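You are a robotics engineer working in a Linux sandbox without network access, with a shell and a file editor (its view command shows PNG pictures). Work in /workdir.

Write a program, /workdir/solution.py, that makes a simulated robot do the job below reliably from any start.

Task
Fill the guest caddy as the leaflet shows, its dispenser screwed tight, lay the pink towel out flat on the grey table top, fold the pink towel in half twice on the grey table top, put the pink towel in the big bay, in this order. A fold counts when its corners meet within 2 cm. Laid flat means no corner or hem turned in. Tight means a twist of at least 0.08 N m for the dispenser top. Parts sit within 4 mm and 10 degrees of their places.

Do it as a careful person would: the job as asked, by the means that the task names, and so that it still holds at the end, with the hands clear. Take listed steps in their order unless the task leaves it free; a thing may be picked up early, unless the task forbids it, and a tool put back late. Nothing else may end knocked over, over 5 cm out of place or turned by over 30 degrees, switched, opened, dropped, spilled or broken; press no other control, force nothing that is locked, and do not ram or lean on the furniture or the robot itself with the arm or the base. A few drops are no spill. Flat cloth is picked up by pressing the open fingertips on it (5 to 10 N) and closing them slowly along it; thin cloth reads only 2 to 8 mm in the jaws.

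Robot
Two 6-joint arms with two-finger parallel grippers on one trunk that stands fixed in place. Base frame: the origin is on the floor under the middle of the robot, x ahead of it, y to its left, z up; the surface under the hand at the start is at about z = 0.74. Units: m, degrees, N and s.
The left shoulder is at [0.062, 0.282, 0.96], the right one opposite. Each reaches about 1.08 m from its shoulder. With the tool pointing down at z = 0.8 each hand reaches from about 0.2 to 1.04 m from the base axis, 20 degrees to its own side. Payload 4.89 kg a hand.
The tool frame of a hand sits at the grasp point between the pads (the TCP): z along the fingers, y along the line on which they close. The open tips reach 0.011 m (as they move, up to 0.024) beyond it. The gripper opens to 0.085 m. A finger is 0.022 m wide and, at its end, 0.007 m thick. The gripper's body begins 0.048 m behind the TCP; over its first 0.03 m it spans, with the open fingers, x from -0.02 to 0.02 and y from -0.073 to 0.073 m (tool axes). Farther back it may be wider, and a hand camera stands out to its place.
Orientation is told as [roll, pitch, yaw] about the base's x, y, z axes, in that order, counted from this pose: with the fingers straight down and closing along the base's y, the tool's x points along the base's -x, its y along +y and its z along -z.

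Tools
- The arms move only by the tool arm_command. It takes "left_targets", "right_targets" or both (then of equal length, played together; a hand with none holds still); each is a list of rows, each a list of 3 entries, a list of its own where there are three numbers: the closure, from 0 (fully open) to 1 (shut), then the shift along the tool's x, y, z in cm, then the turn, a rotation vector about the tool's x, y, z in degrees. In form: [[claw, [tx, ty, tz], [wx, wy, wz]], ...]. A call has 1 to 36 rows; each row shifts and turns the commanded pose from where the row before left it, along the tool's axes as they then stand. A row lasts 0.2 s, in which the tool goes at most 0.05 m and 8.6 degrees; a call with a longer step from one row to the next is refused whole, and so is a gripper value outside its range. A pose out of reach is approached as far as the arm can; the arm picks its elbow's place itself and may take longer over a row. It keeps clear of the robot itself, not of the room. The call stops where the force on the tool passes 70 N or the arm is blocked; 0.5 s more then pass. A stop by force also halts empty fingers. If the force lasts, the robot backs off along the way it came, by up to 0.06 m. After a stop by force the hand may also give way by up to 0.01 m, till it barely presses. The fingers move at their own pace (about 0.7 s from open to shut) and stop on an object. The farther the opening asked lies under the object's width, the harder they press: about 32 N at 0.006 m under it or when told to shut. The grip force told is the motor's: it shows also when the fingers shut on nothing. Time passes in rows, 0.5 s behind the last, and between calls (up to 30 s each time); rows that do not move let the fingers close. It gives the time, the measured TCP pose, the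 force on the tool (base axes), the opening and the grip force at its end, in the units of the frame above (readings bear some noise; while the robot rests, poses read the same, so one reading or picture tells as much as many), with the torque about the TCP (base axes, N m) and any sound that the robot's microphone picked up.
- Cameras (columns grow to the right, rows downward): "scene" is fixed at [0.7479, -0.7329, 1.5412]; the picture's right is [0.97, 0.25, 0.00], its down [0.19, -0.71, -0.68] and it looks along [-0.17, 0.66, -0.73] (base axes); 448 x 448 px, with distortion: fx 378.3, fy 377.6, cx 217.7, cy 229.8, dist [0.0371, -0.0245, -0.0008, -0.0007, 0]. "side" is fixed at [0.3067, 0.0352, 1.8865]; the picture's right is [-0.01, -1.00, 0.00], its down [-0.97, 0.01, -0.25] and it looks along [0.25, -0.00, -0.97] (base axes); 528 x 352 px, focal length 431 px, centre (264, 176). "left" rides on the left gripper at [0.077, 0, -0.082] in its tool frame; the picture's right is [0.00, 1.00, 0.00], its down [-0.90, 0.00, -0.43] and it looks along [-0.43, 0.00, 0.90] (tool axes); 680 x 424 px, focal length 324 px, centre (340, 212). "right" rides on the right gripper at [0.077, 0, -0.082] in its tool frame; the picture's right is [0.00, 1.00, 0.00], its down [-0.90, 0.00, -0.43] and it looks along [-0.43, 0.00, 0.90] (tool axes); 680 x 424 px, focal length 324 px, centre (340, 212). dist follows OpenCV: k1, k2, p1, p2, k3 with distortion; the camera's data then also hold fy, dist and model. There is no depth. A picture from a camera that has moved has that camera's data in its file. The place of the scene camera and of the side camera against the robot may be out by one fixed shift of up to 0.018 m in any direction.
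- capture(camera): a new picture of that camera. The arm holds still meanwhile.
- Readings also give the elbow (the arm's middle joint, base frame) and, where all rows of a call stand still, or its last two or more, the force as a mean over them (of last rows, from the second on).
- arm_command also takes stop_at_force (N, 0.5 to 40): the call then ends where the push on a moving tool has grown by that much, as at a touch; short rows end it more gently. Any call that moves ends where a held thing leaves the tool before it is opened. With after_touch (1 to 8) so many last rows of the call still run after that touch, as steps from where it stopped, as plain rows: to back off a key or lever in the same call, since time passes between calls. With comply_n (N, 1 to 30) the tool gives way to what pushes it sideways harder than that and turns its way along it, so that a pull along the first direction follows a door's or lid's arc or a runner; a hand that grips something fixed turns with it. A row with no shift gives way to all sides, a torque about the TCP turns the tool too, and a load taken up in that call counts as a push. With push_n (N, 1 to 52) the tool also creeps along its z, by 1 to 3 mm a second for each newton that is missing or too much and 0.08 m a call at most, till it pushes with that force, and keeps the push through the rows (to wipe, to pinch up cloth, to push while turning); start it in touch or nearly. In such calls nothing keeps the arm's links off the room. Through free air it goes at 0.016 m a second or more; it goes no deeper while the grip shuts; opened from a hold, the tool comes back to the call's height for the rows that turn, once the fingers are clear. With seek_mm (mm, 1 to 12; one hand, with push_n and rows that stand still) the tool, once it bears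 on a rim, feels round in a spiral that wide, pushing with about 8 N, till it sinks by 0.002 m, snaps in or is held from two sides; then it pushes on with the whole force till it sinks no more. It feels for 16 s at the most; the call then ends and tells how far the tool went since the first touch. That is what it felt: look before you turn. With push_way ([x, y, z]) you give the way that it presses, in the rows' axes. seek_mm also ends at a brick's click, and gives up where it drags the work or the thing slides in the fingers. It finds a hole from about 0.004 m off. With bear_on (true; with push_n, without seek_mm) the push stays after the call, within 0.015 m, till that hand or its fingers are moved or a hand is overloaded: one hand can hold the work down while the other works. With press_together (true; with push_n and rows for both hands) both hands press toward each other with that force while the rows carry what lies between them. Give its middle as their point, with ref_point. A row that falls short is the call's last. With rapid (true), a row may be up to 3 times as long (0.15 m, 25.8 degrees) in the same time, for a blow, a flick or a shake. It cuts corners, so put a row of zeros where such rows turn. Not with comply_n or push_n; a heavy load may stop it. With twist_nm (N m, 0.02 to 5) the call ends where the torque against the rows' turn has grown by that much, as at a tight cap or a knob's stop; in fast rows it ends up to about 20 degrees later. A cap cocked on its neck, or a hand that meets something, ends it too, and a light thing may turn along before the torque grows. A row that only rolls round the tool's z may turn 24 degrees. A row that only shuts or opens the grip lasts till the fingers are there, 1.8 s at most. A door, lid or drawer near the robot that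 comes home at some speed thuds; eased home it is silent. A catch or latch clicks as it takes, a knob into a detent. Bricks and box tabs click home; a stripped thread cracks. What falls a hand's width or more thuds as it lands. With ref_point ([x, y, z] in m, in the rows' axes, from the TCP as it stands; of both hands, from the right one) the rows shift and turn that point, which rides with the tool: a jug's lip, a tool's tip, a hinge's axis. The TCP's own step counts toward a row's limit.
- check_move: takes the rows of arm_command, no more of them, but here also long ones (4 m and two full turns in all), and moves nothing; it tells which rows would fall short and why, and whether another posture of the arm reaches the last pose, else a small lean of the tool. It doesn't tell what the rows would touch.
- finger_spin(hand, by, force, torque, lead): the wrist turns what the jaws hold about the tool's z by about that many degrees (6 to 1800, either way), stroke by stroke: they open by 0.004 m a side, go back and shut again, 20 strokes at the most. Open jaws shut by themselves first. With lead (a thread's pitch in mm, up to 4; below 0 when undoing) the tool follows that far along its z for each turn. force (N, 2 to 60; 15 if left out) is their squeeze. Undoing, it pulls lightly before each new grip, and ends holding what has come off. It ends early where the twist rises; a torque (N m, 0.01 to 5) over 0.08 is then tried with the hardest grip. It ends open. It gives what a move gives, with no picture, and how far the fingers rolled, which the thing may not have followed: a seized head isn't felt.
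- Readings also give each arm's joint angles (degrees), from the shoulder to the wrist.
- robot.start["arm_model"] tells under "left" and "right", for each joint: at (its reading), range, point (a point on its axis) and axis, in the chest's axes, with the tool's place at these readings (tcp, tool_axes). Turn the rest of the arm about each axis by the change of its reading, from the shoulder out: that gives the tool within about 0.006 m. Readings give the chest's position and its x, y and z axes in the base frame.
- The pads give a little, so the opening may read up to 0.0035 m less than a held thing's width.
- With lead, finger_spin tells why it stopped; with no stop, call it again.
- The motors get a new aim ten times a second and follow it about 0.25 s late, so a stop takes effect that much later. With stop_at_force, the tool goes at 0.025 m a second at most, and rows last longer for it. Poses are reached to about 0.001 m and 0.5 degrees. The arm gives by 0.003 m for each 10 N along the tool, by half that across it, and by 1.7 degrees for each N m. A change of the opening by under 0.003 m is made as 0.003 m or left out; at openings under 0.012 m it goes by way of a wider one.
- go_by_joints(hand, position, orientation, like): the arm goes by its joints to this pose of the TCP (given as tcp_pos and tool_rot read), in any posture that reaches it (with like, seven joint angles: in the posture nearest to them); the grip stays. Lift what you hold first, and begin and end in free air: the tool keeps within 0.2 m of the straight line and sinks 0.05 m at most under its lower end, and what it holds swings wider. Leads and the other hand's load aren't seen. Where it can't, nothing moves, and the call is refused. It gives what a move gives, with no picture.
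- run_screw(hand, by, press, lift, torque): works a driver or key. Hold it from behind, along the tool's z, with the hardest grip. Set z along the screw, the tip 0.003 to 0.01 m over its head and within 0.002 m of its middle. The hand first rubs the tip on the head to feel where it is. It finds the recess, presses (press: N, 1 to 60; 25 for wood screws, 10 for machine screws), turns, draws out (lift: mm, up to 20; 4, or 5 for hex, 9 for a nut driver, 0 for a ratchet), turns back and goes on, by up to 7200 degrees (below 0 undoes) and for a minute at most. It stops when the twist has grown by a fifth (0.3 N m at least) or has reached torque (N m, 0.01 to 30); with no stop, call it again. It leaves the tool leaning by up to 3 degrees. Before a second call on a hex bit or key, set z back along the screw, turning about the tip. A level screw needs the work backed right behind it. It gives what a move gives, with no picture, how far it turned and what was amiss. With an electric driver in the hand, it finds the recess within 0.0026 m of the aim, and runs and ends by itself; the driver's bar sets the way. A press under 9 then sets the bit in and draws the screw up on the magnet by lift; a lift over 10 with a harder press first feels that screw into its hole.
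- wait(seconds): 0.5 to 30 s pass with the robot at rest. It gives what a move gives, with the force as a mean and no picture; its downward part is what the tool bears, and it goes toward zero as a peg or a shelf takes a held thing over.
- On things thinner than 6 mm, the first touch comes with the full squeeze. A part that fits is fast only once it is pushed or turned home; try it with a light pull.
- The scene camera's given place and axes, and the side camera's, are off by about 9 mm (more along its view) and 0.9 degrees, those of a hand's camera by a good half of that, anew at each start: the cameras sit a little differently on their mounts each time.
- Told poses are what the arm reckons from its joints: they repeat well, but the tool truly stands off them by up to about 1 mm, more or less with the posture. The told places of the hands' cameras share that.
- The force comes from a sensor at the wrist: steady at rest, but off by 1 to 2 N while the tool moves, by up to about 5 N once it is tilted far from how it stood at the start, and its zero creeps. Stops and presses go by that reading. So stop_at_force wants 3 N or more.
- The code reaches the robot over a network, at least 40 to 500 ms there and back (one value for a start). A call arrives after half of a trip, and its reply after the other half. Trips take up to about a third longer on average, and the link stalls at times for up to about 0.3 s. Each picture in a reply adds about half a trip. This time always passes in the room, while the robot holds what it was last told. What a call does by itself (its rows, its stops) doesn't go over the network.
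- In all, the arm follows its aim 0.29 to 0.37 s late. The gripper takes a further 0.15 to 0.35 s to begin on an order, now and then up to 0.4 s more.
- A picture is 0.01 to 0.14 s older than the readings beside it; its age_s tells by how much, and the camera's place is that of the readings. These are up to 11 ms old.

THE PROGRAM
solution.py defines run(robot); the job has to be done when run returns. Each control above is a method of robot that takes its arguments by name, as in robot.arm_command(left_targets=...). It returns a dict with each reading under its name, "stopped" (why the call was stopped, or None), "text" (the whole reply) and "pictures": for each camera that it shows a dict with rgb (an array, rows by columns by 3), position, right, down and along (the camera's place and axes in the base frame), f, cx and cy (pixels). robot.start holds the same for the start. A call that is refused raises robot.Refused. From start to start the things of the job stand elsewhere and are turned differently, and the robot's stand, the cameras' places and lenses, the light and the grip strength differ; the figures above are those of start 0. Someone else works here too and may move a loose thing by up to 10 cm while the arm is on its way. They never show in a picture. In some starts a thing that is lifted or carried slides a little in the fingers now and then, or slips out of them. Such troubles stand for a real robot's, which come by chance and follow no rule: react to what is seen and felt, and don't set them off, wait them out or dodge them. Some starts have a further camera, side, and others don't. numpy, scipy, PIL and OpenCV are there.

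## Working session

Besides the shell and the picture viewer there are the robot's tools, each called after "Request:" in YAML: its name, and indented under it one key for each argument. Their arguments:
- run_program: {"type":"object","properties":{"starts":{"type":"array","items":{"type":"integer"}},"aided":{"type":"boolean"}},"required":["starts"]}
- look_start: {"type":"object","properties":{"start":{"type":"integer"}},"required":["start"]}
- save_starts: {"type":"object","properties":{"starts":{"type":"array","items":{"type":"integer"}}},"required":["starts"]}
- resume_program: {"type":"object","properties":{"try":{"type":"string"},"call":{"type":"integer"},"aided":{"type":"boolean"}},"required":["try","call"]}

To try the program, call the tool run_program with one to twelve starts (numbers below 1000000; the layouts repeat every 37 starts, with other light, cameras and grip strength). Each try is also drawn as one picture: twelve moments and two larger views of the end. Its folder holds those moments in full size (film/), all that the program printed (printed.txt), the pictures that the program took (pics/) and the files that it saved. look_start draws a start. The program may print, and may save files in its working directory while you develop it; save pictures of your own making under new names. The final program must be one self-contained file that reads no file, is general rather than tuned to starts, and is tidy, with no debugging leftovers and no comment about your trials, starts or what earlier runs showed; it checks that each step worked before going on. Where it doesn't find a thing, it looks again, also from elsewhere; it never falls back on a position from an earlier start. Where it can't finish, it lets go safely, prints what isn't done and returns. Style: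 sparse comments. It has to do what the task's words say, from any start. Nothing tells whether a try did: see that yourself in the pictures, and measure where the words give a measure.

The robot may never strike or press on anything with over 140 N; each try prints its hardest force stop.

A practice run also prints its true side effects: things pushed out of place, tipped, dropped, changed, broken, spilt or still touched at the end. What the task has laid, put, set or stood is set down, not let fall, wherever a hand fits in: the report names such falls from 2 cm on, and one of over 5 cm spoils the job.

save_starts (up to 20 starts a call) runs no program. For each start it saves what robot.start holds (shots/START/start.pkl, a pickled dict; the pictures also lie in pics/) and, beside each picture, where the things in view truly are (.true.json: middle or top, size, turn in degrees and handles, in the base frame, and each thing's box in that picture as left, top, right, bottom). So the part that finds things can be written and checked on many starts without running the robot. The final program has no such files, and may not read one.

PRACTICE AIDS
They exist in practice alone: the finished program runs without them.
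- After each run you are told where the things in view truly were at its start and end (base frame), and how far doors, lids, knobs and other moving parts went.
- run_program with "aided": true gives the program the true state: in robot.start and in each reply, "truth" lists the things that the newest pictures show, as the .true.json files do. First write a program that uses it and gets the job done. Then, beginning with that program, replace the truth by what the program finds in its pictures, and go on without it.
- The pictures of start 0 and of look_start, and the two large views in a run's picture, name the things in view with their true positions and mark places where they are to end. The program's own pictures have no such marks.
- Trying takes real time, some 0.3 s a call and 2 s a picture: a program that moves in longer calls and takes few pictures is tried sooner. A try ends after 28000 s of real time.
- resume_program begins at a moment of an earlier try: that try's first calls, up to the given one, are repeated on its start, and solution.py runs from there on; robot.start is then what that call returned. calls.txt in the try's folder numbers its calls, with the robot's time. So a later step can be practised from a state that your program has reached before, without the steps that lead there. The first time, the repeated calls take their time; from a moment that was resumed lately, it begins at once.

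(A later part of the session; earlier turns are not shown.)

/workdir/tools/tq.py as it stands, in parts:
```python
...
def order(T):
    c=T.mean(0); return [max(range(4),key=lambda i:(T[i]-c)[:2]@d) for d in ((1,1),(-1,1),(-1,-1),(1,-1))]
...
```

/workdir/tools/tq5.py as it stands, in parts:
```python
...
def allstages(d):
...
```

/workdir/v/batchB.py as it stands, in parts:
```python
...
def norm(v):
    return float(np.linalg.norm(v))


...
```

```bash
cd /workdir; cat > tools/tq6.py <<'E'
import sys,glob,numpy as np
sys.path.insert(0,'/workdir/tools')
from tq5 import *
rows=[]
for run in sys.argv[1:]:
  for d in sorted(glob.glob(f'/workdir/runs/{run}_start*')):
    for a in allstages(d):
        if 't22' not in a['pair'][0] and 't11' not in a['pair'][0] or 'after' not in a or 'l' not in a['at']: continue
        fl,nl,nr,fr=order(a['flat']); I=[nl,nr,fr,fl]; B=a['before'][I]; H=a['peek'][0][I]; P=a['peek'][1][I]; A=a['after'][I]
        bay='r-40' in a['pair'][0] or A[:,2].min()>6
        def rel(X,b=False):
            X=X-X[1]
            return (np.c_[-X[:,1],X[:,0]] if b else X[:,:2])[[0,2,3]]
        mx=lambda X:np.linalg.norm((X[:,None]-X[None])[...,:2],axis=2).max()
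        f=lambda v:' '.join('%3d'%x for x in v)
        p=a['at']['l']
        print('%s %-2s %4s %s %-13s gap %4.1f %4.1f c %4.1f %4.1f in %3d d %3d| B %s y %s m%2d| H %s | P %s | A %s y %s m%2d'%(run,d.split('start')[1],a['t'],'BAY' if bay else 'sq ',a['pair'][0],a['gap']['l'],a['gap']['r'],*a['carry'][2:4],B[1,1]-p[1],B[1,0]-p[0],f(rel(B)[:,0]),f(rel(B)[:,1]),mx(B),f((H[1,2]-H[:,2])[[0,2,3]]),f(rel(P,bay)[:,0]),f(rel(A,bay)[:,0]),f(rel(A,bay)[:,1]),mx(A)))
E
python tools/tq6.py 037 034 028 | sort -k4,4 -s
```

```text
037 14  766 BAY 89/-12/t22/r-40 gap 13.6 13.6 c 11.2 12.5 in  17 d  79| B -10   4   1 y   4   2   8 m14| H  22  -6 -16 | P   6  13  18 | A   5  14  12 y   7   0   3 m14
037 15 1131 BAY 87/-12/t22/r-40 gap 12.0 14.1 c 11.1 11.7 in  12 d  81| B  -6   5  -9 y   2   2  13 m17| H  29   2 -21 | P  16  10  15 | A  16  10   4 y  -7   3   9 m20
037 28  646 BAY 92/-24/t22/r-40 gap 13.7 10.8 c 11.2  9.5 in  28 d  82| B -31   5  -2 y   3  -1   4 m36| H   0  -6 -20 | P -20   8   7 | A -21  10  10 y  16  -2   4 m35
037 28  993 BAY 88/-24/t22/r-40 gap 13.1 13.1 c 11.2 12.1 in  23 d  73| B  -7   2   3 y   1   3   6 m11| H  23  -7  -8 | P  17   4  14 | A  16   4   9 y  -6   5   7 m17
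037 30  636 BAY 88/-12/t22/r-40 gap 12.7 12.7 c 10.8 11.3 in  24 d  84| B -18   6  -5 y   2  -7   0 m25| H -14  -2 -20 | P -25   6   4 | A -27   6   3 y  10 -12  -9 m39
037 36  999 BAY 88/-12/t22/r-40 gap 14.7 12.3 c  9.6 11.1 in  19 d  83| B -11   3  -9 y   0   2   7 m14| H  17  -7 -27 | P  -6   9   0 | A  -6  10   0 y   2   1   7 m16
037 5  1377 BAY 85/-12/t22/r-40 gap 15.6 11.2 c 14.0  9.6 in  19 d  79| B  -3   4 -10 y   0  -2  -1 m14| H   0   0 -22 | P  -6  10   0 | A  -6  11   3 y   9 -11  -8 m26
037 9   729 BAY 90/-24/t22/r-40 gap 12.9 12.9 c 11.5 11.5 in  19 d  80| B  -9   5  -8 y   5   3   9 m14| H  28  -3 -24 | P  14   5  -8 | A  14   6  -7 y  -4   2  11 m25
037 9  1124 BAY 90/-24/t22/r-40 gap 15.0 12.9 c 13.3  9.5 in  30 d  77| B  -1   5  -7 y  -4  -4   0 m12| H   4  -1 -19 | P  -8   7   5 | A  -9   8   7 y   3  -5  -2 m18
034 1   774 BAY 91/-12/t22/r-40 gap 12.4 13.6 c 10.4 12.4 in  19 d  74| B   0   9  -4 y   5   2   8 m14| H  20  -8 -28 | P   4  11   6 | A   4  12   2 y   7   3   7 m12
034 1  1100 BAY 90/-12/t22/r-40 gap 15.2 15.2 c 10.0 12.8 in  16 d  72| B -11   5   2 y   7   4   8 m16| H   8 -15 -26 | P  -1   6  10 | A  -1   8   7 y  11   7  12 m13
034 13  689 BAY 83/-12/t22/r-40 gap 13.1 14.0 c 11.5 12.4 in  14 d  67| B  10   4  -9 y  -4  -5   8 m22| H  36  -3 -23 | P  40  10   5 | A  39  12  -5 y -21  -6   9 m53
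034 17 1016 BAY 88/-12/t22/r-40 gap 16.8 14.5 c 14.5 11.5 in  24 d  74| B  -1   3 -13 y  -5 -15  -3 m20| H   4  -1 -25 | P -14   9   0 | A -16   8  -4 y   6 -18  -9 m33
034 17 1314 BAY 87/-12/t22/r-40 gap 14.5 12.8 c 13.2 11.1 in  13 d  75| B  -8   1 -10 y  -4   4  11 m15| H  34  -4 -22 | P  22   4   1 | A  22   5  -5 y -13   4   7 m33
034 2   650 BAY 90/-12/t22/r-40 gap 11.7 11.7 c  8.8  9.2 in  21 d  82| B -11   3  -7 y  -1 -11  -1 m17| H  12 -14 -32 | P  -4   4  -3 | A  -5   4  -3 y   2 -14  -5 m18
034 6   668 BAY 89/-12/t22/r-40 gap 16.4 13.6 c 11.6 12.0 in  21 d  80| B -17   5  -9 y   1  -2   6 m22| H   3  -7 -32 | P  -4   2  -7 | A  -7   6  -1 y   0  -2   4 m13
028 0   616 BAY 88/-12/t22/r-45 gap 14.4 13.9 c 13.9 12.0 in  15 d  79| B -10   5 -12 y   6  -6   6 m20| H   9   0 -22 | P  19   9  -3 | A  18   9  -2 y  -8  -5   3 m22
028 14  722 BAY 88/-12/t22/r-45 gap 17.6 16.0 c 16.0 13.2 in  17 d  80| B   0   3 -11 y  -2  -3   7 m17| H   4  -2 -19 | P  -4  10   4 | A  -4  11   6 y   4  -6  -1 m18
028 15  668 BAY 90/-12/t22/r-32 gap 14.4 14.4 c 13.2 10.8 in  29 d  56| B  27  17   1 y -11  -5   1 m29| H  39   7 -16 | P  31  17   8 | A  31  18   7 y -12  -5   1 m33
028 17  733 BAY 87/-12/t22/r-45 gap 17.6 12.8 c 12.4 10.7 in  21 d  87| B -14   5 -15 y  -9   1   1 m21| H   8 -11 -39 | P   7  14   0 | A   7  14  -5 y -12  -3  -3 m19
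028 21  662 BAY 93/-12/t22/r-45 gap 17.9 15.2 c 15.6 12.9 in  16 d  76| B  -5   4  -9 y  -1   6  13 m15| H   3   2 -16 | P  -2  13  20 | A  -3  12  12 y   5   2   5 m15
037 12  702 sq  -88/-0/t22/r-25 gap 14.7 11.5 c 12.5 10.9 in  22 d  89| B -37   4  -5 y  10   2   4 m41| H -39  -1 -12 | P -45   6   6 | A -43   6   9 y  23   2   0 m56
037 12  934 sq  -90/-0/t22/r-25 gap 19.2 17.9 c 12.8 14.1 in  16 d  95| B -48 -10  -7 y  15   9  10 m50| H -46  -7 -11 | P -64   4   7 | A -61   4   6 y  16   8  11 m67
037 14  710 sq  -89/-0/t22/r-25 gap 17.2 14.4 c 13.6 13.6 in  17 d  83| B -20   6  -2 y   8   1   8 m26| H   2   0 -10 | P -10   4   4 | A -10   4   1 y   4   2   8 m14
037 14 1077 sq  -87/-0/t22/r-25 gap 14.0 17.6 c  9.7 12.5 in  17 d  92| B -24   4 -19 y   4  -3  11 m28| H   5   2 -24 | P   1   7  -8 | A   0   6 -16 y  -7  -4  10 m26
037 15  658 sq  -90/-12/t22/r-25 gap  9.9 12.0 c  9.3 11.7 in  18 d  86| B -18   4  -6 y   8  -4  10 m25| H   8   0 -19 | P  -4   4  -7 | A  -5   3  -9 y   1  -2  11 m17
037 15  706 sq  -94/-12/t22/r-25 gap 11.7 13.2 c 10.5 12.0 in  13 d  82| B  -5   3  -9 y   1  -2  11 m17| H  23  -1 -21 | P   6   5  -9 | A   6   4  -9 y  -2   1  10 m19
037 15  753 sq  -88/-12/t22/r-25 gap 13.2 14.1 c 12.9 12.0 in  20 d  74| B   6   4  -9 y  -2   1  10 m19| H  30   5  -9 | P  11   6  -2 | A  12   5  -5 y  -8   1  12 m26
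037 15  994 sq  -90/-12/t22/r-25 gap 16.8 13.5 c  9.6 12.3 in  22 d  86| B -17   5  -8 y   0  -1   6 m22| H   5  -1 -22 | P  -5   6  -7 | A  -5   5 -13 y   5   0  10 m20
037 15 1038 sq  -93/-12/t22/r-25 gap 16.8 14.1 c 15.6 12.3 in  14 d  82| B  -5   5 -13 y   5   0  10 m20| H   1   1 -20 | P  -4   7  -7 | A  -5   6  -9 y   4   0  11 m18
037 15 1082 sq  -94/-12/t22/r-25 gap 14.1 14.7 c 12.9 12.3 in  12 d  79| B  -5   6  -9 y   4   0  11 m18| H   2   1 -19 | P  -6   6  -7 | A  -6   5  -9 y   2   2  13 m17
037 20  649 sq  -88/-0/t22/r-25 gap 11.3 12.5 c 10.1 10.1 in  18 d  86| B -24  13  -2 y  10  -3   9 m39| H  -9   9 -11 | P -26  23   9 | A -26  25  11 y   8  -7   4 m53
037 20  697 sq  -85/-0/t22/r-25 gap 11.7 12.1 c 10.1  9.7 in  25 d  74| B -26  25  11 y   8  -7   4 m53| H   3  22   1 | P  -7  29  14 | A  -6  28  12 y   1 -13   0 m36
037 20  746 sq  -92/-0/t22/r-25 gap 12.5 12.9 c 12.5 10.9 in  20 d  68| B  -6  28  12 y   1 -13   0 m36| H   7  20  -3 | P  -1  27  12 | A  -1  25  10 y  -1 -12  -1 m28
037 20 1124 sq  -89/-0/t22/r-25 gap 11.3  9.0 c 10.1  9.0 in  14 d  89| B -16   4 -12 y   5  -2  13 m21| H   7  -6 -24 | P  -3   7  -9 | A  -3   6 -12 y   1  -9   7 m24
037 20 1172 sq  -90/-0/t22/r-25 gap 19.1 11.3 c 16.4  9.7 in  19 d  80| B  -3   6 -12 y   1  -9   7 m24| H  -1   5 -11 | P  -7  13   6 | A  -6  14   2 y   6 -14  -1 m28
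037 20 1218 sq  -89/-0/t22/r-25 gap 18.3 11.3 c 13.3 10.1 in  26 d  69| B  -6  14   2 y   6 -14  -1 m28| H  -4  10  -5 | P  -9  18   6 | A  -7  17  -1 y   6 -17   1 m33
037 24  656 sq  -93/-0/t22/r-25 gap 17.2 12.8 c 10.4 11.2 in  21 d  90| B -21   4 -16 y  -3  -2  -3 m25| H   4  -2 -26 | P  -6   2 -14 | A  -6   2 -18 y -12   0   3 m20
037 24  702 sq  -97/-0/t22/r-25 gap 13.3 12.8 c 12.1 11.6 in  12 d  84| B  -6   2 -18 y -12   0   3 m20| H   3  -1 -24 | P  -1   9  -9 | A  -2   6 -12 y -12   2   3 m18
037 24  746 sq  -89/-0/t22/r-25 gap 14.5 15.1 c 13.6 13.3 in  21 d  77| B  -2   6 -12 y -12   2   3 m18| H  29   2 -20 | P  15   9  -6 | A  14   8  -8 y -24   2   6 m37
037 28  907 sq  -89/-0/t22/r-25 gap 12.8 12.8 c 11.2 11.5 in  14 d  83| B -18 -10  -5 y   7   7   8 m19| H -15  -9 -11 | P -25   0   6 | A -24  -1   2 y  16   5   7 m28
037 28  947 sq  -90/-0/t22/r-25 gap 11.2 12.8 c 10.1 12.1 in  14 d  82| B -24  -1   2 y  16   5   7 m28| H   1  -5  -6 | P  -8   2   6 | A  -7   2   3 y   1   3   6 m11
037 36  605 sq  -93/-0/t22/r-25 gap 10.8 12.9 c  9.9 12.3 in  12 d  82| B -13   8  -3 y   8   3   9 m21| H   7   0 -23 | P  -6   6  -9 | A  -6   4 -12 y   4   8  16 m20
037 36  650 sq  -92/-0/t22/r-25 gap 15.3 14.7 c 14.1 12.9 in   6 d  81| B  -6   4 -12 y   4   8  16 m20| H   1   5 -12 | P  -6  10   1 | A  -4  10  -4 y   4   6  11 m14
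037 36  696 sq  -91/-0/t22/r-25 gap 12.9 13.5 c 11.1 12.0 in  13 d  77| B  -4  10  -4 y   4   6  11 m14| H  23   0 -17 | P  11   6  -6 | A  10   5  -9 y  -9   7  13 m29
037 36  950 sq  -90/-0/t22/r-25 gap  9.9 12.0 c  9.3 10.8 in  20 d  88| B -22   5  -6 y   9  -3   6 m29| H   0  -2 -16 | P -11   4  -2 | A -11   3  -9 y   0   2   7 m14
037 5   656 sq  -90/-0/t22/r-25 gap 18.7 13.3 c 12.5 12.7 in  20 d  89| B -18   4 -11 y   4   0   5 m22| H -17  -1 -22 | P -28   5  -9 | A -26   4 -12 y  14   3   9 m31
037 5   699 sq  -91/-0/t22/r-25 gap 18.5 12.7 c 12.7 12.5 in  15 d  88| B -26   4 -12 y  14   3   9 m31| H -28   1 -18 | P -41   7  -6 | A -38   6  -8 y  21   1   8 m48
037 5   926 sq  -92/-0/t22/r-25 gap 19.2 13.5 c 17.2 11.2 in  17 d  88| B -19   5 -10 y   5  -2   5 m25| H -21   0 -21 | P -28   8  -6 | A -28   8  -7 y  16  -3   7 m40
037 5   968 sq  -97/-0/t22/r-25 gap 12.0 12.5 c 10.9 11.7 in   8 d  88| B -28   8  -7 y  16  -3   7 m40| H   3   1 -18 | P  -4   8  -5 | A  -4   7 -11 y   5  -1   8 m20
037 5  1012 sq  -95/-0/t22/r-25 gap 10.9 14.0 c  9.9 12.7 in  11 d  82| B  -4   7 -11 y   5  -1   8 m20| H  11  -7 -29 | P   0   6  -7 | A   0   5 -12 y   0   8  16 m20
037 5  1330 sq  -89/-12/t22/r-25 gap 12.7 15.1 c 10.9 11.2 in  28 d  87| B -16   5 -12 y   2  -2  -4 m21| H   7  -2 -21 | P  -3   6  -8 | A  -3   4 -10 y   0  -2  -1 m14
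037 7   912 sq  -88/-0/t22/r-25 gap 12.8 13.1 c 12.5 11.5 in  17 d  94| B -37   4 -13 y  10  -2  11 m42| H -12   0 -21 | P -20   6  -4 | A -20   6  -6 y  13   0  17 m29
037 7   963 sq  -97/-0/t22/r-25 gap 10.4 12.0 c  9.6 10.4 in  -2 d  88| B -20   6  -6 y  13   0  17 m29| H  -1   5 -14 | P  -9  16   6 | A  -9  16   6 y   1  -5  11 m25
037 7  1006 sq  -96/-0/t22/r-25 gap 12.5 14.7 c 11.5 12.5 in   4 d  75| B  -9  16   6 y   1  -5  11 m25| H  22  19   0 | P  13  24  10 | A  13  23   7 y  -8  -3  13 m23
037 9   642 sq  -88/-0/t22/r-25 gap 15.0 12.3 c 11.5 10.9 in  19 d  83| B -22   5  -5 y   7   0   5 m27| H  -6  -4 -15 | P -16   6   3 | A -16   5  -1 y   6   1   7 m21
037 9   684 sq  -90/-0/t22/r-25 gap 10.9 11.2 c  9.5 10.9 in  18 d  78| B -16   5  -1 y   6   1   7 m21| H  -1  -4 -18 | P  -8   5   0 | A  -9   5  -8 y   5   3   9 m14
037 9  1039 sq  -88/-0/t22/r-25 gap 11.9 10.1 c 11.5  8.8 in  26 d  78| B -16  10   3 y   3  -4   1 m26| H  -4   5  -7 | P -13   8   4 | A -13   7   0 y   4  -7  -2 m22
037 9  1079 sq  -91/-0/t22/r-25 gap 14.3  9.1 c  9.1  8.8 in  22 d  80| B -13   7   0 y   4  -7  -2 m22| H  12  -2 -11 | P  -1   5   4 | A  -1   5  -7 y  -4  -4   0 m12
034 1   725 sq  -92/-0/t22/r-25 gap 11.2 14.0 c 10.4 12.8 in  16 d  80| B  -9   6 -14 y   6   0   8 m21| H  15  -1 -21 | P   0   9  -5 | A   0   9  -4 y   5   2   8 m14
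034 1  1050 sq  -88/-0/t22/r-25 gap 16.8 13.6 c 13.6 12.4 in  15 d  77| B -23   7  -1 y  13   3  10 m31| H   0  -1 -10 | P -11   5   4 | A -11   5   2 y   7   4   8 m16
034 12  947 sq  -92/-0/t22/r-25 gap 14.7 14.1 c 12.8 12.2 in  14 d  85| B -26  -7 -15 y  11   3   8 m28| H -11 -17 -25 | P -21 -11  -7 | A -14 -19 -21 y   6   8   9 m22
034 12 1001 sq  -79/-0/t22/r-25 gap 19.2 17.9 c 17.6 16.0 in  27 d  77| B -14 -19 -21 y   6   8   9 m22| H  -1 -21 -26 | P  -6 -15 -13 | A  -6 -15 -19 y   3  11  13 m23
034 13  637 sq  -90/-0/t22/r-25 gap 15.2 14.5 c 14.7 12.4 in  19 d  77| B -16   5  -5 y   9  -7   7 m26| H  20   0 -16 | P  10   5  -6 | A  10   4  -9 y  -4  -5   8 m22
034 17  965 sq  -93/-12/t22/r-25 gap 19.9 12.8 c 12.8 10.7 in  23 d  78| B -10   6 -13 y   2 -12   2 m23| H  12 -10 -31 | P  -1   1  -9 | A  -1   3 -13 y  -5 -15  -3 m20
034 17 1262 sq  -90/-12/t22/r-25 gap 16.8 12.8 c 10.7 11.5 in  22 d  85| B -20   6  -6 y   4  -2   6 m26| H  -1  -7 -24 | P  -8   2  -6 | A  -8   1 -10 y  -4   4  11 m15
034 2   601 sq  -89/-12/t22/r-25 gap 14.1  9.2 c  9.7  8.8 in  24 d  86| B -13   4 -11 y   2  -6   3 m18| H   5  -7 -20 | P -11   3  -5 | A -11   3  -7 y  -1 -11  -1 m17
028 0   535 sq  -89/-0/t22/r0 gap 14.9 10.8 c 12.7 10.1 in  18 d  83| B -12   7 -13 y   7   0   8 m21| H -11   2 -21 | P -19   9  -6 | A -19   8  -8 y  10  -7   0 m31
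028 0   576 sq  -85/-0/t22/r0 gap 18.0 14.9 c 10.8 12.7 in  23 d  81| B -19   8  -8 y  10  -7   0 m31| H  -2   0 -23 | P -10   5 -12 | A -10   5 -12 y   6  -6   6 m20
028 14  674 sq  -92/-0/t22/r-25 gap 17.6 13.6 c  9.9 12.7 in  16 d  89| B -15   6  -8 y   9  -4   6 m24| H   7  -1 -18 | P   1   4  -5 | A   0   3 -11 y  -2  -3   7 m17
028 15  588 sq  -92/-0/t22/r0 gap  9.9 13.2 c  9.3 11.1 in  14 d  91| B -17   6 -12 y  11  -5   8 m28| H   7   2 -22 | P  -2   8  -8 | A  -2   8  -8 y   2  -5   5 m18
028 15  628 sq  -93/-0/t22/r0 gap 13.2 12.0 c 12.0 11.1 in  17 d  78| B  -2   8  -8 y   2  -5   5 m18| H  35   8 -12 | P  27  17   2 | A  27  17   1 y -11  -5   1 m29
028 21  617 sq  -90/-0/t22/r-25 gap 18.9 16.3 c 10.8 14.5 in  19 d  85| B -12   4 -13 y   4  -1   5 m18| H   3  -9 -29 | P  -5   3  -6 | A  -5   4  -9 y  -1   6  13 m15
028 5   580 sq  -92/-0/t22/r0 gap 11.2 14.0 c 10.4 12.5 in  11 d  88| B  -9   6 -23 y   0  -7  10 m33| H  26  -1 -36 | P  19   3 -26 | A  18   3 -25 y -19  -5  10 m51
```

```bash
cd /workdir && wc -l src/*.py && cat src/i_fold.py && cat src/j_run.py && cat src/x_all.py && cat src/a_dbg.py
```

```text
    98 src/a_base.py
    57 src/a_dbg.py
   186 src/b_arm.py
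   279 src/c_view.py
    50 src/d_models.py
   159 src/d_search.py
   156 src/e_room.py
   186 src/f_job.py
   255 src/g_fill.py
   136 src/g_outline.py
   392 src/h_towel.py
   233 src/i_fold.py
    38 src/j_run.py
    17 src/x_all.py
    38 src/x_f1.py
    23 src/x_fold.py
     1 src/x_k.py
    18 src/x_probe.py
    14 src/x_res.py
    18 src/x_state.py
    20 src/x_towel.py
  2374 total

# The least and the greatest size of the towel as it shows after one fold and after two.
PIECE, PACKET = ((0.27, 0.207), (0.296, 0.225)), ((0.138, 0.206), (0.165, 0.229))
SCOOP, STACK, TRIES = 22, 0.019, 8


def widest(*points):
    return max(norm((a - b)[:2]) for a, b in itertools.combinations(points, 2))


class Folding(Spreading):
    """Folding the towel and putting it away, with both hands on a fold."""

    def rate(self, hand, bite, stations):
        """The cost of a pinch that is to go through the stations, and the room that the arm takes there; or None."""
        try:
            poses = [bite.pose(hand)] + [bite.carried(hand, *s) for s in stations]
        except Failed:
            return None
        poses.append(poses[-1] + (0.06 * UP - 0.03 * stations[-1][1]))
        rolls = [wrap(yaw_of(q.R) - hand.swing(q(0, 0, -0.24))) for q in poses]
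        clouds = [q(gripper_cloud(gap)) for q, gap in zip(poses, [bite.opening] + [0.01] * (len(poses) - 3) + [0.035, 0.035])]
        room = min(self.room.clearance(c[c[:, 2] > TABLE + 0.033]) for c in clouds)
        plain = [rot(np.cross(bite.inward, UP) * bite.tilt)] + [rot(np.cross(w, UP) * bite.recline * share) for _, w, share in stations]
        leans = [angle(q.R[:, 2], R @ -UP) for q, R in zip(poses, plain)]
        eased = any(abs(lean - abs(bite.lean)) > 1 for lean, s in zip(leans[1:], stations) if bite.recline * s[2])
        if np.abs(np.diff(rolls)).max() > 120 or room < 0.002 or eased:
            return None
        cost = max(leans) ** 2 / 500 + np.ptp(leans) / 20 + (max(np.abs(rolls)) / 170) ** 2 + tightness(room, 0.012)
        return cost + (not hand.reaches(poses[-1])), [hand.balls(q) for q in poses]

    def pair(self, ends, way, stations, offset, opening, layers, tilt=0, recline=0):
        """Pinches for the hands at two places, in which the arms manage the stations (middle, way, recline) together."""
        best = (99, None)
        for order in (ends, ends[::-1]):
            choices = [[], []]
            for found, h, p, q in zip(choices, self.hands, order, order[::-1]):
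                own = [(m + rz(bearing(w) - bearing(way)) @ (p - q) / 2, w, share) for m, w, share in stations]
                for side, lean in itertools.product((90, -90), (0, 12, 24, 34, -12, -24)):
                    lean *= np.sign(np.cross(way, UP) @ (p - q))
                    for a, b in itertools.product((1, 0.5) if tilt else (1,), (1, 0.85, 0.7, 0.5, 0) if recline else (1,)):
                        bite = Bite(p, way, way, offset, bearing(way) + side, opening, layers, lean, tilt * a, recline * b)
                        rated = self.rate(h, bite, own)
                        if rated:
                            loose_hems = layers == 2 and p is ends[1]
                            found.append((bite, rated[0] + 4 * (2 - a - b) + 0.4 * abs(lean) * loose_hems, rated[1]))
                            break
            for (a, first, one), (b, second, other) in itertools.product(*choices):
                if first + second < best[0]:
                    apart = min(distance(*balls) for balls in zip(one, other))
                    cost = first + second + tightness(apart - 0.018, 0.03)
                    if apart > 0.02 and cost < best[0]:
                        best = (cost, {self.left: a, self.right: b})
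                        note = (apart, order is ends)  #D
        if not best[1] and recline:
            return self.pair(ends, way, stations, offset, opening, layers, tilt, recline - np.clip(recline, -30, 30))
        if not best[1]:
            raise Failed('the hands cannot take the towel together')
        log('pair', best[0], *note, *['%.0f/%.0f/t%.0f/r%.0f' % (wrap(b.yaw), b.lean, b.tilt, b.recline) for b in best[1].values()])  #D
        return best[1]

    def shift(self, ends, way, lifting, laying, *bite):
        """Pinch the cloth at both ends of a line and take that line through stations that end on a surface."""
        self.take(self.pair(ends, way, lifting[1:] + laying[3::2], *bite))
        span = (self.tips(self.left) - self.tips(self.right)) * (1, 1, 0)
        span -= 0.002 * unit(span)
        for k, (stations, step) in enumerate(((lifting[:1], 0.025), (lifting[1:], 0.025), (laying, 0.014))):
            self.carry(*[{h: (m + h.sign * rz(bearing(w) - bearing(way)) @ span / 2, w, share) for h in self.hands}
                         for m, w, share in stations], step=step)
            if k == 0 and self.left.bite.layers > 1 and self.left.gap < 0.0069:
                self.carry(*self.raised(self.hands, -0.022), step=0.012)
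                raise Failed('a layer is not in the jaws')
            if len(stations) > 1: peek(self)  #D
        self.release(self.hands, cramped=bite[0] is not None)
        self.hover({})

    def relay(self, ends, way, inside, foot, level, hang, drag, ending, *bite):
        """Lift the cloth by a line till it hangs free, and lay it down again, trailing along level from the foot."""
        middle = at(sum(ends) / 2 + inside * way, TABLE)
        lifting = [(middle + z * UP, way, 0) for z in (0.03, 0.07, hang + 0.035)] + [(foot + 0.03 * level + (hang + 0.025) * UP, level, 1)]
        path = [(-0.025, hang + 0.01, 1), (0, hang - 0.002, 1), (0.7 * drag, hang - 0.012, 1), (0.7 * drag + 0.35 * hang, 0.8 * hang, 1)]
        path += [(0.7 * drag + 0.7 * hang, 0.48 * hang, ending[0])] + [(hang + drag - back, z, share) for back, z, share in ending[1:]]
        self.shift(ends, way, lifting, [(foot - d * level + z * UP, level, share) for d, z, share in path], *bite)
        self.spot = foot - (drag + hang / 2) * level

    def halve(self, outline, foot, level, length, layers, P):
        """Lift the cloth by its middle line and lay both halves down together, their hems trailing this way."""
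        tips = sorted((c.tip for c in outline.four()), key=lambda p: (p - outline.middle) @ np.cross(UP, level))
        ends = [(tips[0] + tips[1]) / 2, (tips[2] + tips[3]) / 2]
        along = unit(ends[1] - ends[0])
        way = np.cross(along, UP)
        ends = [p + s * along + P['bias'] * way for p, s in zip(ends, P['aside'])]
        hang, drag, low = length / 2 - 0.012, P['drag'], P['low']
        ending = (0.55, (0.3 * drag + 0.07 * hang, 0.17 * hang, 0), (0.2 * drag, low + 0.002, 0), (0, low, 0))
        self.relay(ends, way, 0, foot, level, hang, drag, ending, None, P['open'], layers, 0, P['recline'])

    def measure(self, corner, pitches):
        """The layers' corners near this pose: the uppermost, the foremost, the outermost and, seen from the side, the lowest."""
        seen = self.outline(self.left, corner.p, 0.235, corner.p[2], radius=0.2).stack(corner)
        self.loose = Pose(seen[0], corner.R)
        side = self.outline(self.left, corner.p, 0.27, corner.p[2] - STACK + 0.003, corner.yaw - 90, pitches, 0.2)
        seen += (side.near(corner, 75) + corner.R @ (0.002, -0.0015, 0),)
        log('APART', 'bay' if corner.p[2] > 0.762 else 'table', widest(*seen) * 1000, (corner.inverse()(np.array(seen))[:, :2] * 1000).round(), true_corners(corner))  #D
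        return seen

    def unfold(self, corner):
        """Take the folded towel by its uppermost corner, at this pose, and let it fall open."""
        hand, hems = self.left, -corner.R.T[:2]
        choices = [(a, 0.011 * a + 0.02 * b) for a, b in (hems, hems[::-1])]
        self.take({hand: self.handiest(hand, corner.p, unit(hems.sum(axis=0)), -LEFT, choices, 0.036, corner.p[2])})
        self.carry(*self.raised([hand], 0.04), step=0.02)
        peek(self)  #D
        self.open_out(hand) if hand.gap < 0.0056 else self.drop()

    def spine(self, packet, opening):
        """Where to scoop the packet up: the ends of its back, the way to its hems, how deep the hold is, and how much then hangs."""
        pose, half = packet.box()
        way = pose.R[:, 0]
        ends = [at(pose.p - half[0] * way, TABLE) + s * (half[1] - 0.028) * pose.R[:, 1] for s in (1, -1)]
        deep = opening * math.cos(math.radians(SCOOP)) - 0.004
        return ends, way, deep, 2 * half[0] - deep + 0.008

    def square(self, packet, foot):
        """Lift the packet by its back and lay it down again, which draws its lowest layer forward."""
        ends, way, deep, hang = self.spine(packet, V['sqo'])
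        ending = (1, (0, 0.036, 1), (0.004, 0.026, 0.4), (0.007, 0.02, 0))
        self.relay(ends, way, deep, foot, AWAY, hang, 0.035, ending, -0.004 * way, V['sqo'], 4, SCOOP, V['sq'])

    def stow(self, packet, opening):
        """Lift the packet by its back, turn it, and draw it over the caddy's wall into the bay."""
        room, (ends, way, deep, hang) = self.room, self.spine(packet, opening)
        turned, middle, wall = -room.caddy.R[:, 1], sum(ends) / 2 + deep * way, room.caddy(-0.004, -0.1335, 0)
        high, above, turn = (hang + 0.035) * UP, wall + 0.06 * turned, wrap(bearing(turned) - bearing(way))
        lifting = [(middle + d * way + z, way, 0) for d, z in ((0, 0.03 * UP), (0.02, 0.07 * UP), (0.04, high))]
        lifting += [((1 - t) * (middle + 0.04 * way) + t * above + high, rz(t * turn) @ way, 0) for t in (0.33, 0.67, 1)]
        path = ((-0.045, hang + 0.02, 1), (-0.02, hang + 0.012, 1), (0.015, hang + 0.012, 1), (0.55 * hang, 0.02 + 0.65 * hang, 1), (hang, 0.052, 1),
                (hang + 0.026, 0.044, 1), (hang + 0.022, 0.033, 0.4), (hang + 0.018, 0.026, 0))
        self.shift(ends, way, lifting, [(wall - d * turned + z * UP, turned, share) for d, z, share in path], -0.004 * way, opening, 4, SCOOP, V['bay'])

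    def in_bay(self):
        """The pose of the packet's open corner in the bay."""
        caddy, z = self.room.caddy, TABLE + FLOOR + STACK
        towel = self.outline(self.left, caddy(0, BAY_Y - 0.02, 0), 0.4, z, radius=0.3)
        points = caddy.inverse()(towel.points)
        inside = (np.abs(points[:, :2] - (0, BAY_Y)) < (0.135, 0.101)).all(axis=1)
        log('stowed', inside.mean(), towel.share, points.min(axis=0), points.max(axis=0))  #D
        if inside.mean() < 0.85 or not 0.22 < towel.share < 0.34:
            raise Failed('the towel does not lie in the bay')
        return Pose(towel.tip(caddy.R @ heading(-45)).tip + caddy.R @ (-0.003, 0.006, 0), caddy.R @ rz(-90))

    def behold(self, folds):
        """The whole outline of the folded towel, looked for from farther off if it is not where it was laid."""
        z = CLOTH + 0.004 * folds
        try:
            towel = self.outline(self.right, self.spot, 0.56 - 0.1 * folds, z)
        except Failed:
            towel = None
        if not (towel and towel.whole):
            self.spot = self.outline(self.right, self.centre, 0.56, z).middle
            towel = self.outline(self.right, self.spot, 0.58 - 0.1 * folds, z)
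        return towel

    def open_corner(self, towel, height):
        """The pose of the folded towel's far left corner."""
        pose = towel.box()[0]
        return Pose(at(towel.tip(pose.R @ heading(45)).tip - pose.R @ (0.006, 0.003, 0), TABLE + height), pose.R)

    def fold(self, foot):
        """Lay the towel flat and fold it twice; returns the packet."""
        x, y, _ = self.centre
        self.halve(self.spread(), vec(x, y + 0.18, TABLE), LEFT, LONG, 1, V['f1'])
        towel = self.behold(1)
        for _ in range(2):
            if not towel.is_oblong(*PIECE):
                break
            try:
                self.halve(towel, foot, AWAY, SHORT, 2, V['f2'])
                return self.behold(2)
            except Failed as trouble:
                self.recover(trouble, in_place=True)
            towel = self.behold(1)
        if towel.share < 0.6:
            self.loose = self.open_corner(towel, 0.006)
        raise Failed('the first fold does not lie well')

    def trim(self, packet, foot, enough):
        """Lay the packet anew as long as that may bring its corners together; returns it and how far they are apart."""
        for k in range(4):
            self.loose = corner = self.open_corner(packet, STACK)
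            if not packet.is_oblong(*PACKET):
                raise Failed('the second fold does not lie well')
            top, front, side, bottom = self.measure(corner, (-33, -22, -10))
            apart = widest(top, front, side, bottom)
            if apart < enough - 0.004 * (k == 0) or k == 3 or widest(top, front) > V['hope']:
                return packet, apart
            self.loose = None
            self.square(packet, foot - 0.015 * AWAY)
            packet = self.behold(2)

    def put_in(self, packet):
        """Stow the packet; returns how far its corners are apart then."""
        self.loose = None
        for view in self.views(self.left, self.room.caddy(0, BAY_Y - 0.03, 0), 0.3):
            self.track_caddy(self.left, view)
        self.stow(packet, V['sto'])
        return widest(*self.measure(self.in_bay(), (-8, 0, 8)))

    def put_away(self):
        """Lay the towel flat, fold it twice and stow it; whenever its corners do not meet, open it and begin anew."""
        foot = vec(min(self.far - 0.03, max(self.centre[0] + 0.15, 0.66)), self.centre[1] + 0.04, TABLE)
        self.loose = None
        for k, enough in enumerate(np.linspace(0.018, 0.02, TRIES), 1):
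            if NOW[0] > V.get('limit', 1e9): break  #D
            attempt(k)  #D
            try:
                self.reopen()
                packet, apart = self.trim(self.fold(foot), foot, enough)
                if apart < enough + V.get('lax', 0) or k == TRIES:
                    apart = max(apart, self.put_in(packet))
                    if apart < enough + V.get('never', 0):
                        return
                raise Failed(f'its corners lie {apart * 1000:.0f} mm apart')
            except Failed as trouble:
                self.recover(trouble)
        raise Failed('the towel is not folded well and in the bay')

    def reopen(self):
        try:
            if self.loose:
                self.unfold(self.loose)
        except Failed as trouble:
            self.recover(trouble)
        self.loose = None


class Whole(Filling, Folding):
    def prepare(self):
        self.find_parts(self.survey())
        if self.ease_caddy():
            self.find_caddy(self.left)

    def clear_table(self):
        self.room.cloth[:] = 0
        self.make_room()

    def withdraw(self):
        """Leave nothing in the hands, and the hands clear of everything."""
        if any(h.held for h in self.hands):
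            self.back_off()
        elif any(self.holds(h) for h in self.hands):
            self.drop(in_place=True)
        if self.room.caddy:
            self.hover({})


def run(robot):
    job = Whole(robot)
    steps = [('find the things', job.prepare)]
    steps += [(f'fit the {name}', functools.partial(job.install, name)) for name in ORDER]
    steps += [('make room for the towel', job.clear_table), ('lay out, fold and stow the towel', job.put_away)]
    steps = steps[:variant(robot)]  #D
    try:
        while steps:
            steps[0][1]()
            steps.pop(0)
    except Failed as trouble:
        print(f'Stopped: {trouble}. Not done: {"; ".join(what for what, _ in steps)}.')
    try:
        job.withdraw()
    except Failed as trouble:
        print(f'The hands could not be drawn back: {trouble}.')

def variant(robot):
    V.update(seed=int(robot.start['right_tcp_pos'][0] * 1e4), limit=1080, sq=-25, bay=-40, never=-1, lax=0.003, hope=0.027, sqo=0.065, sto=0.065,
             f1=dict(open=0.047, bias=0.001, drag=0.04, low=0.004, aside=(0.018, -0.018), recline=60),
             f2=dict(open=0.051, bias=0.0005, drag=0.05, low=0.012, aside=(0.022, -0.028), recline=45))
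    return 9
def attempt(left):
    r = np.random.default_rng(V['seed'] * 10 + left)
    V['f2'].update(aside=(0.022, r.choice([-0.026, -0.030])), bias=r.choice([-0.001, 0.001]))
    log('ATTEMPT', left, V['f2']['aside'][1], V['f2']['bias'] * 1000)
import traceback
def _install(self, name, real=Whole.install):
    try:
        if NOW[0] < 700: real(self, name)
    except Exception:
        log('CRASH', traceback.format_exc()); self.back_off()
Whole.install = _install

import time, pickle
from scipy.spatial.transform import Rotation
T0 = time.time()
_LOG = open('log.txt', 'w')
TRUTH = {}
NOW = [0.0]
NAMES = {'bottle': 'square dispenser bottle', 'jar': 'round guest jar', 'lid': 'wooden jar lid', 'holder': 'oblong soap holder', 'soap': 'yellow guest soap', 'pump': 'dispenser top', 'caddy': 'guest caddy'}
def _f(x):
    if isinstance(x, np.ndarray): return str(np.round(x, 1 if np.abs(x).max() > 3 else 3).tolist()).replace(' ', '')
    return '%.3f' % x if isinstance(x, (float, np.floating)) else x
def log(*a):
    print('%4.0f' % NOW[0], *[_f(x) for x in a], file=_LOG, flush=True)
def show(B, tag, h, goal=None):
    NOW[0] = B.reply['time_s']
    log(tag, h.side[0], h.p if goal is None else 'off ' + str(((h.p - goal) * 1000).round(1)), 'yaw %.0f' % yaw_of(h.R), 'F', h.force.round(1), 'gap %.1f' % (h.gap * 1000), (B.reply['stopped'] or '')[:160])
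_N = [0]
def keep(job, hand, reply):
    NOW[0] = job.body.reply['time_s']
    t = {t['name']: t for t in reply.get('truth', [])}
    TRUTH.clear(); TRUTH.update(t)
    p = dict(reply['pictures'][hand.side]); p['png'] = cv2.imencode('.png', p.pop('rgb'))[1]
    p.update(tag=_N[0], cam=hand.side, truth=t, tool=(hand.p, hand.R, hand.gap), time=NOW[0], fix=(hand.mount['fix'].p, hand.mount['fix'].R, hand.mount.get('grey')),
             parts={n: (q.p, q.R) for n, q in list(job.room.parts.items()) + [(k, getattr(job.room, k)) for k in ('caddy', 'board', 'leaflet')] if q})
    with open('views.pkl', 'ab') as f: pickle.dump(p, f)
    log('pic', _N[0], hand.side[0]); _N[0] += 1
def err(name, pose):
    t = TRUTH.get(NAMES[name])
    if not t: return ''
    s = CADDY if name == 'caddy' else SHAPES[name]
    return 'err %s tilt %.0f/%s' % (((pose((s.low + s.high) / 2) - t['centre']) * 1000).round(1), pose.tilt, t['tilt'])
V = {}
def towel_truth(tag=''):
    t = TRUTH.get('pink towel')
    if t:
        c = np.array(t['own_corners'])
        log('  T' + tag, c, t['lies_open'], t['top_z'], 'sides', np.array([norm(c[i] - c[(i + 1) % 4]) for i in range(4)]))
def towel_log(o):
    towel_truth()
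    pose, half = o.box()
    log('  O', pose.p[:2], '%.1f' % pose.yaw, 2 * half, 'area %.3f' % o.share, 'whole' if o.whole else 'cut', 'FLAT' if o.is_flat() else '', ' '.join('%s:%.1f' % (_f(c.tip[:2]), c.fault) for c in o.corners if c.fault < 3))
def peek(job):
    r = job.robot.capture(camera='scene')
    TRUTH.clear(); TRUTH.update({t['name']: t for t in r.get('truth', [])}); towel_truth('p')
def keep_start(robot):
    pickle.dump({k: v for k, v in robot.start.items() if k not in ('pictures', 'truth', 'text')}, open('start.pkl', 'wb'))
def which(p):
    t = TRUTH.get('pink towel')
    if not t: return -2
    d = np.linalg.norm((np.array(t['own_corners']) - p)[:, :2], axis=1)
    return d.argmin() if d.min() < 0.02 else -1
def true_corners(corner):
    t = TRUTH.get('pink towel')
    if not t: return ''
    c = np.array(t['own_corners']); D = np.linalg.norm((c[:, None] - c[None])[..., :2], axis=2) * 1000
    return 'TRUE adj %.0f max %.0f %s' % (max(D[i, i - 1] for i in range(4)), D.max(), _f((corner.inverse()(c[np.argsort(c[:, 2])])[:, :2] * 1000).round()))
def attempt(left): pass
```

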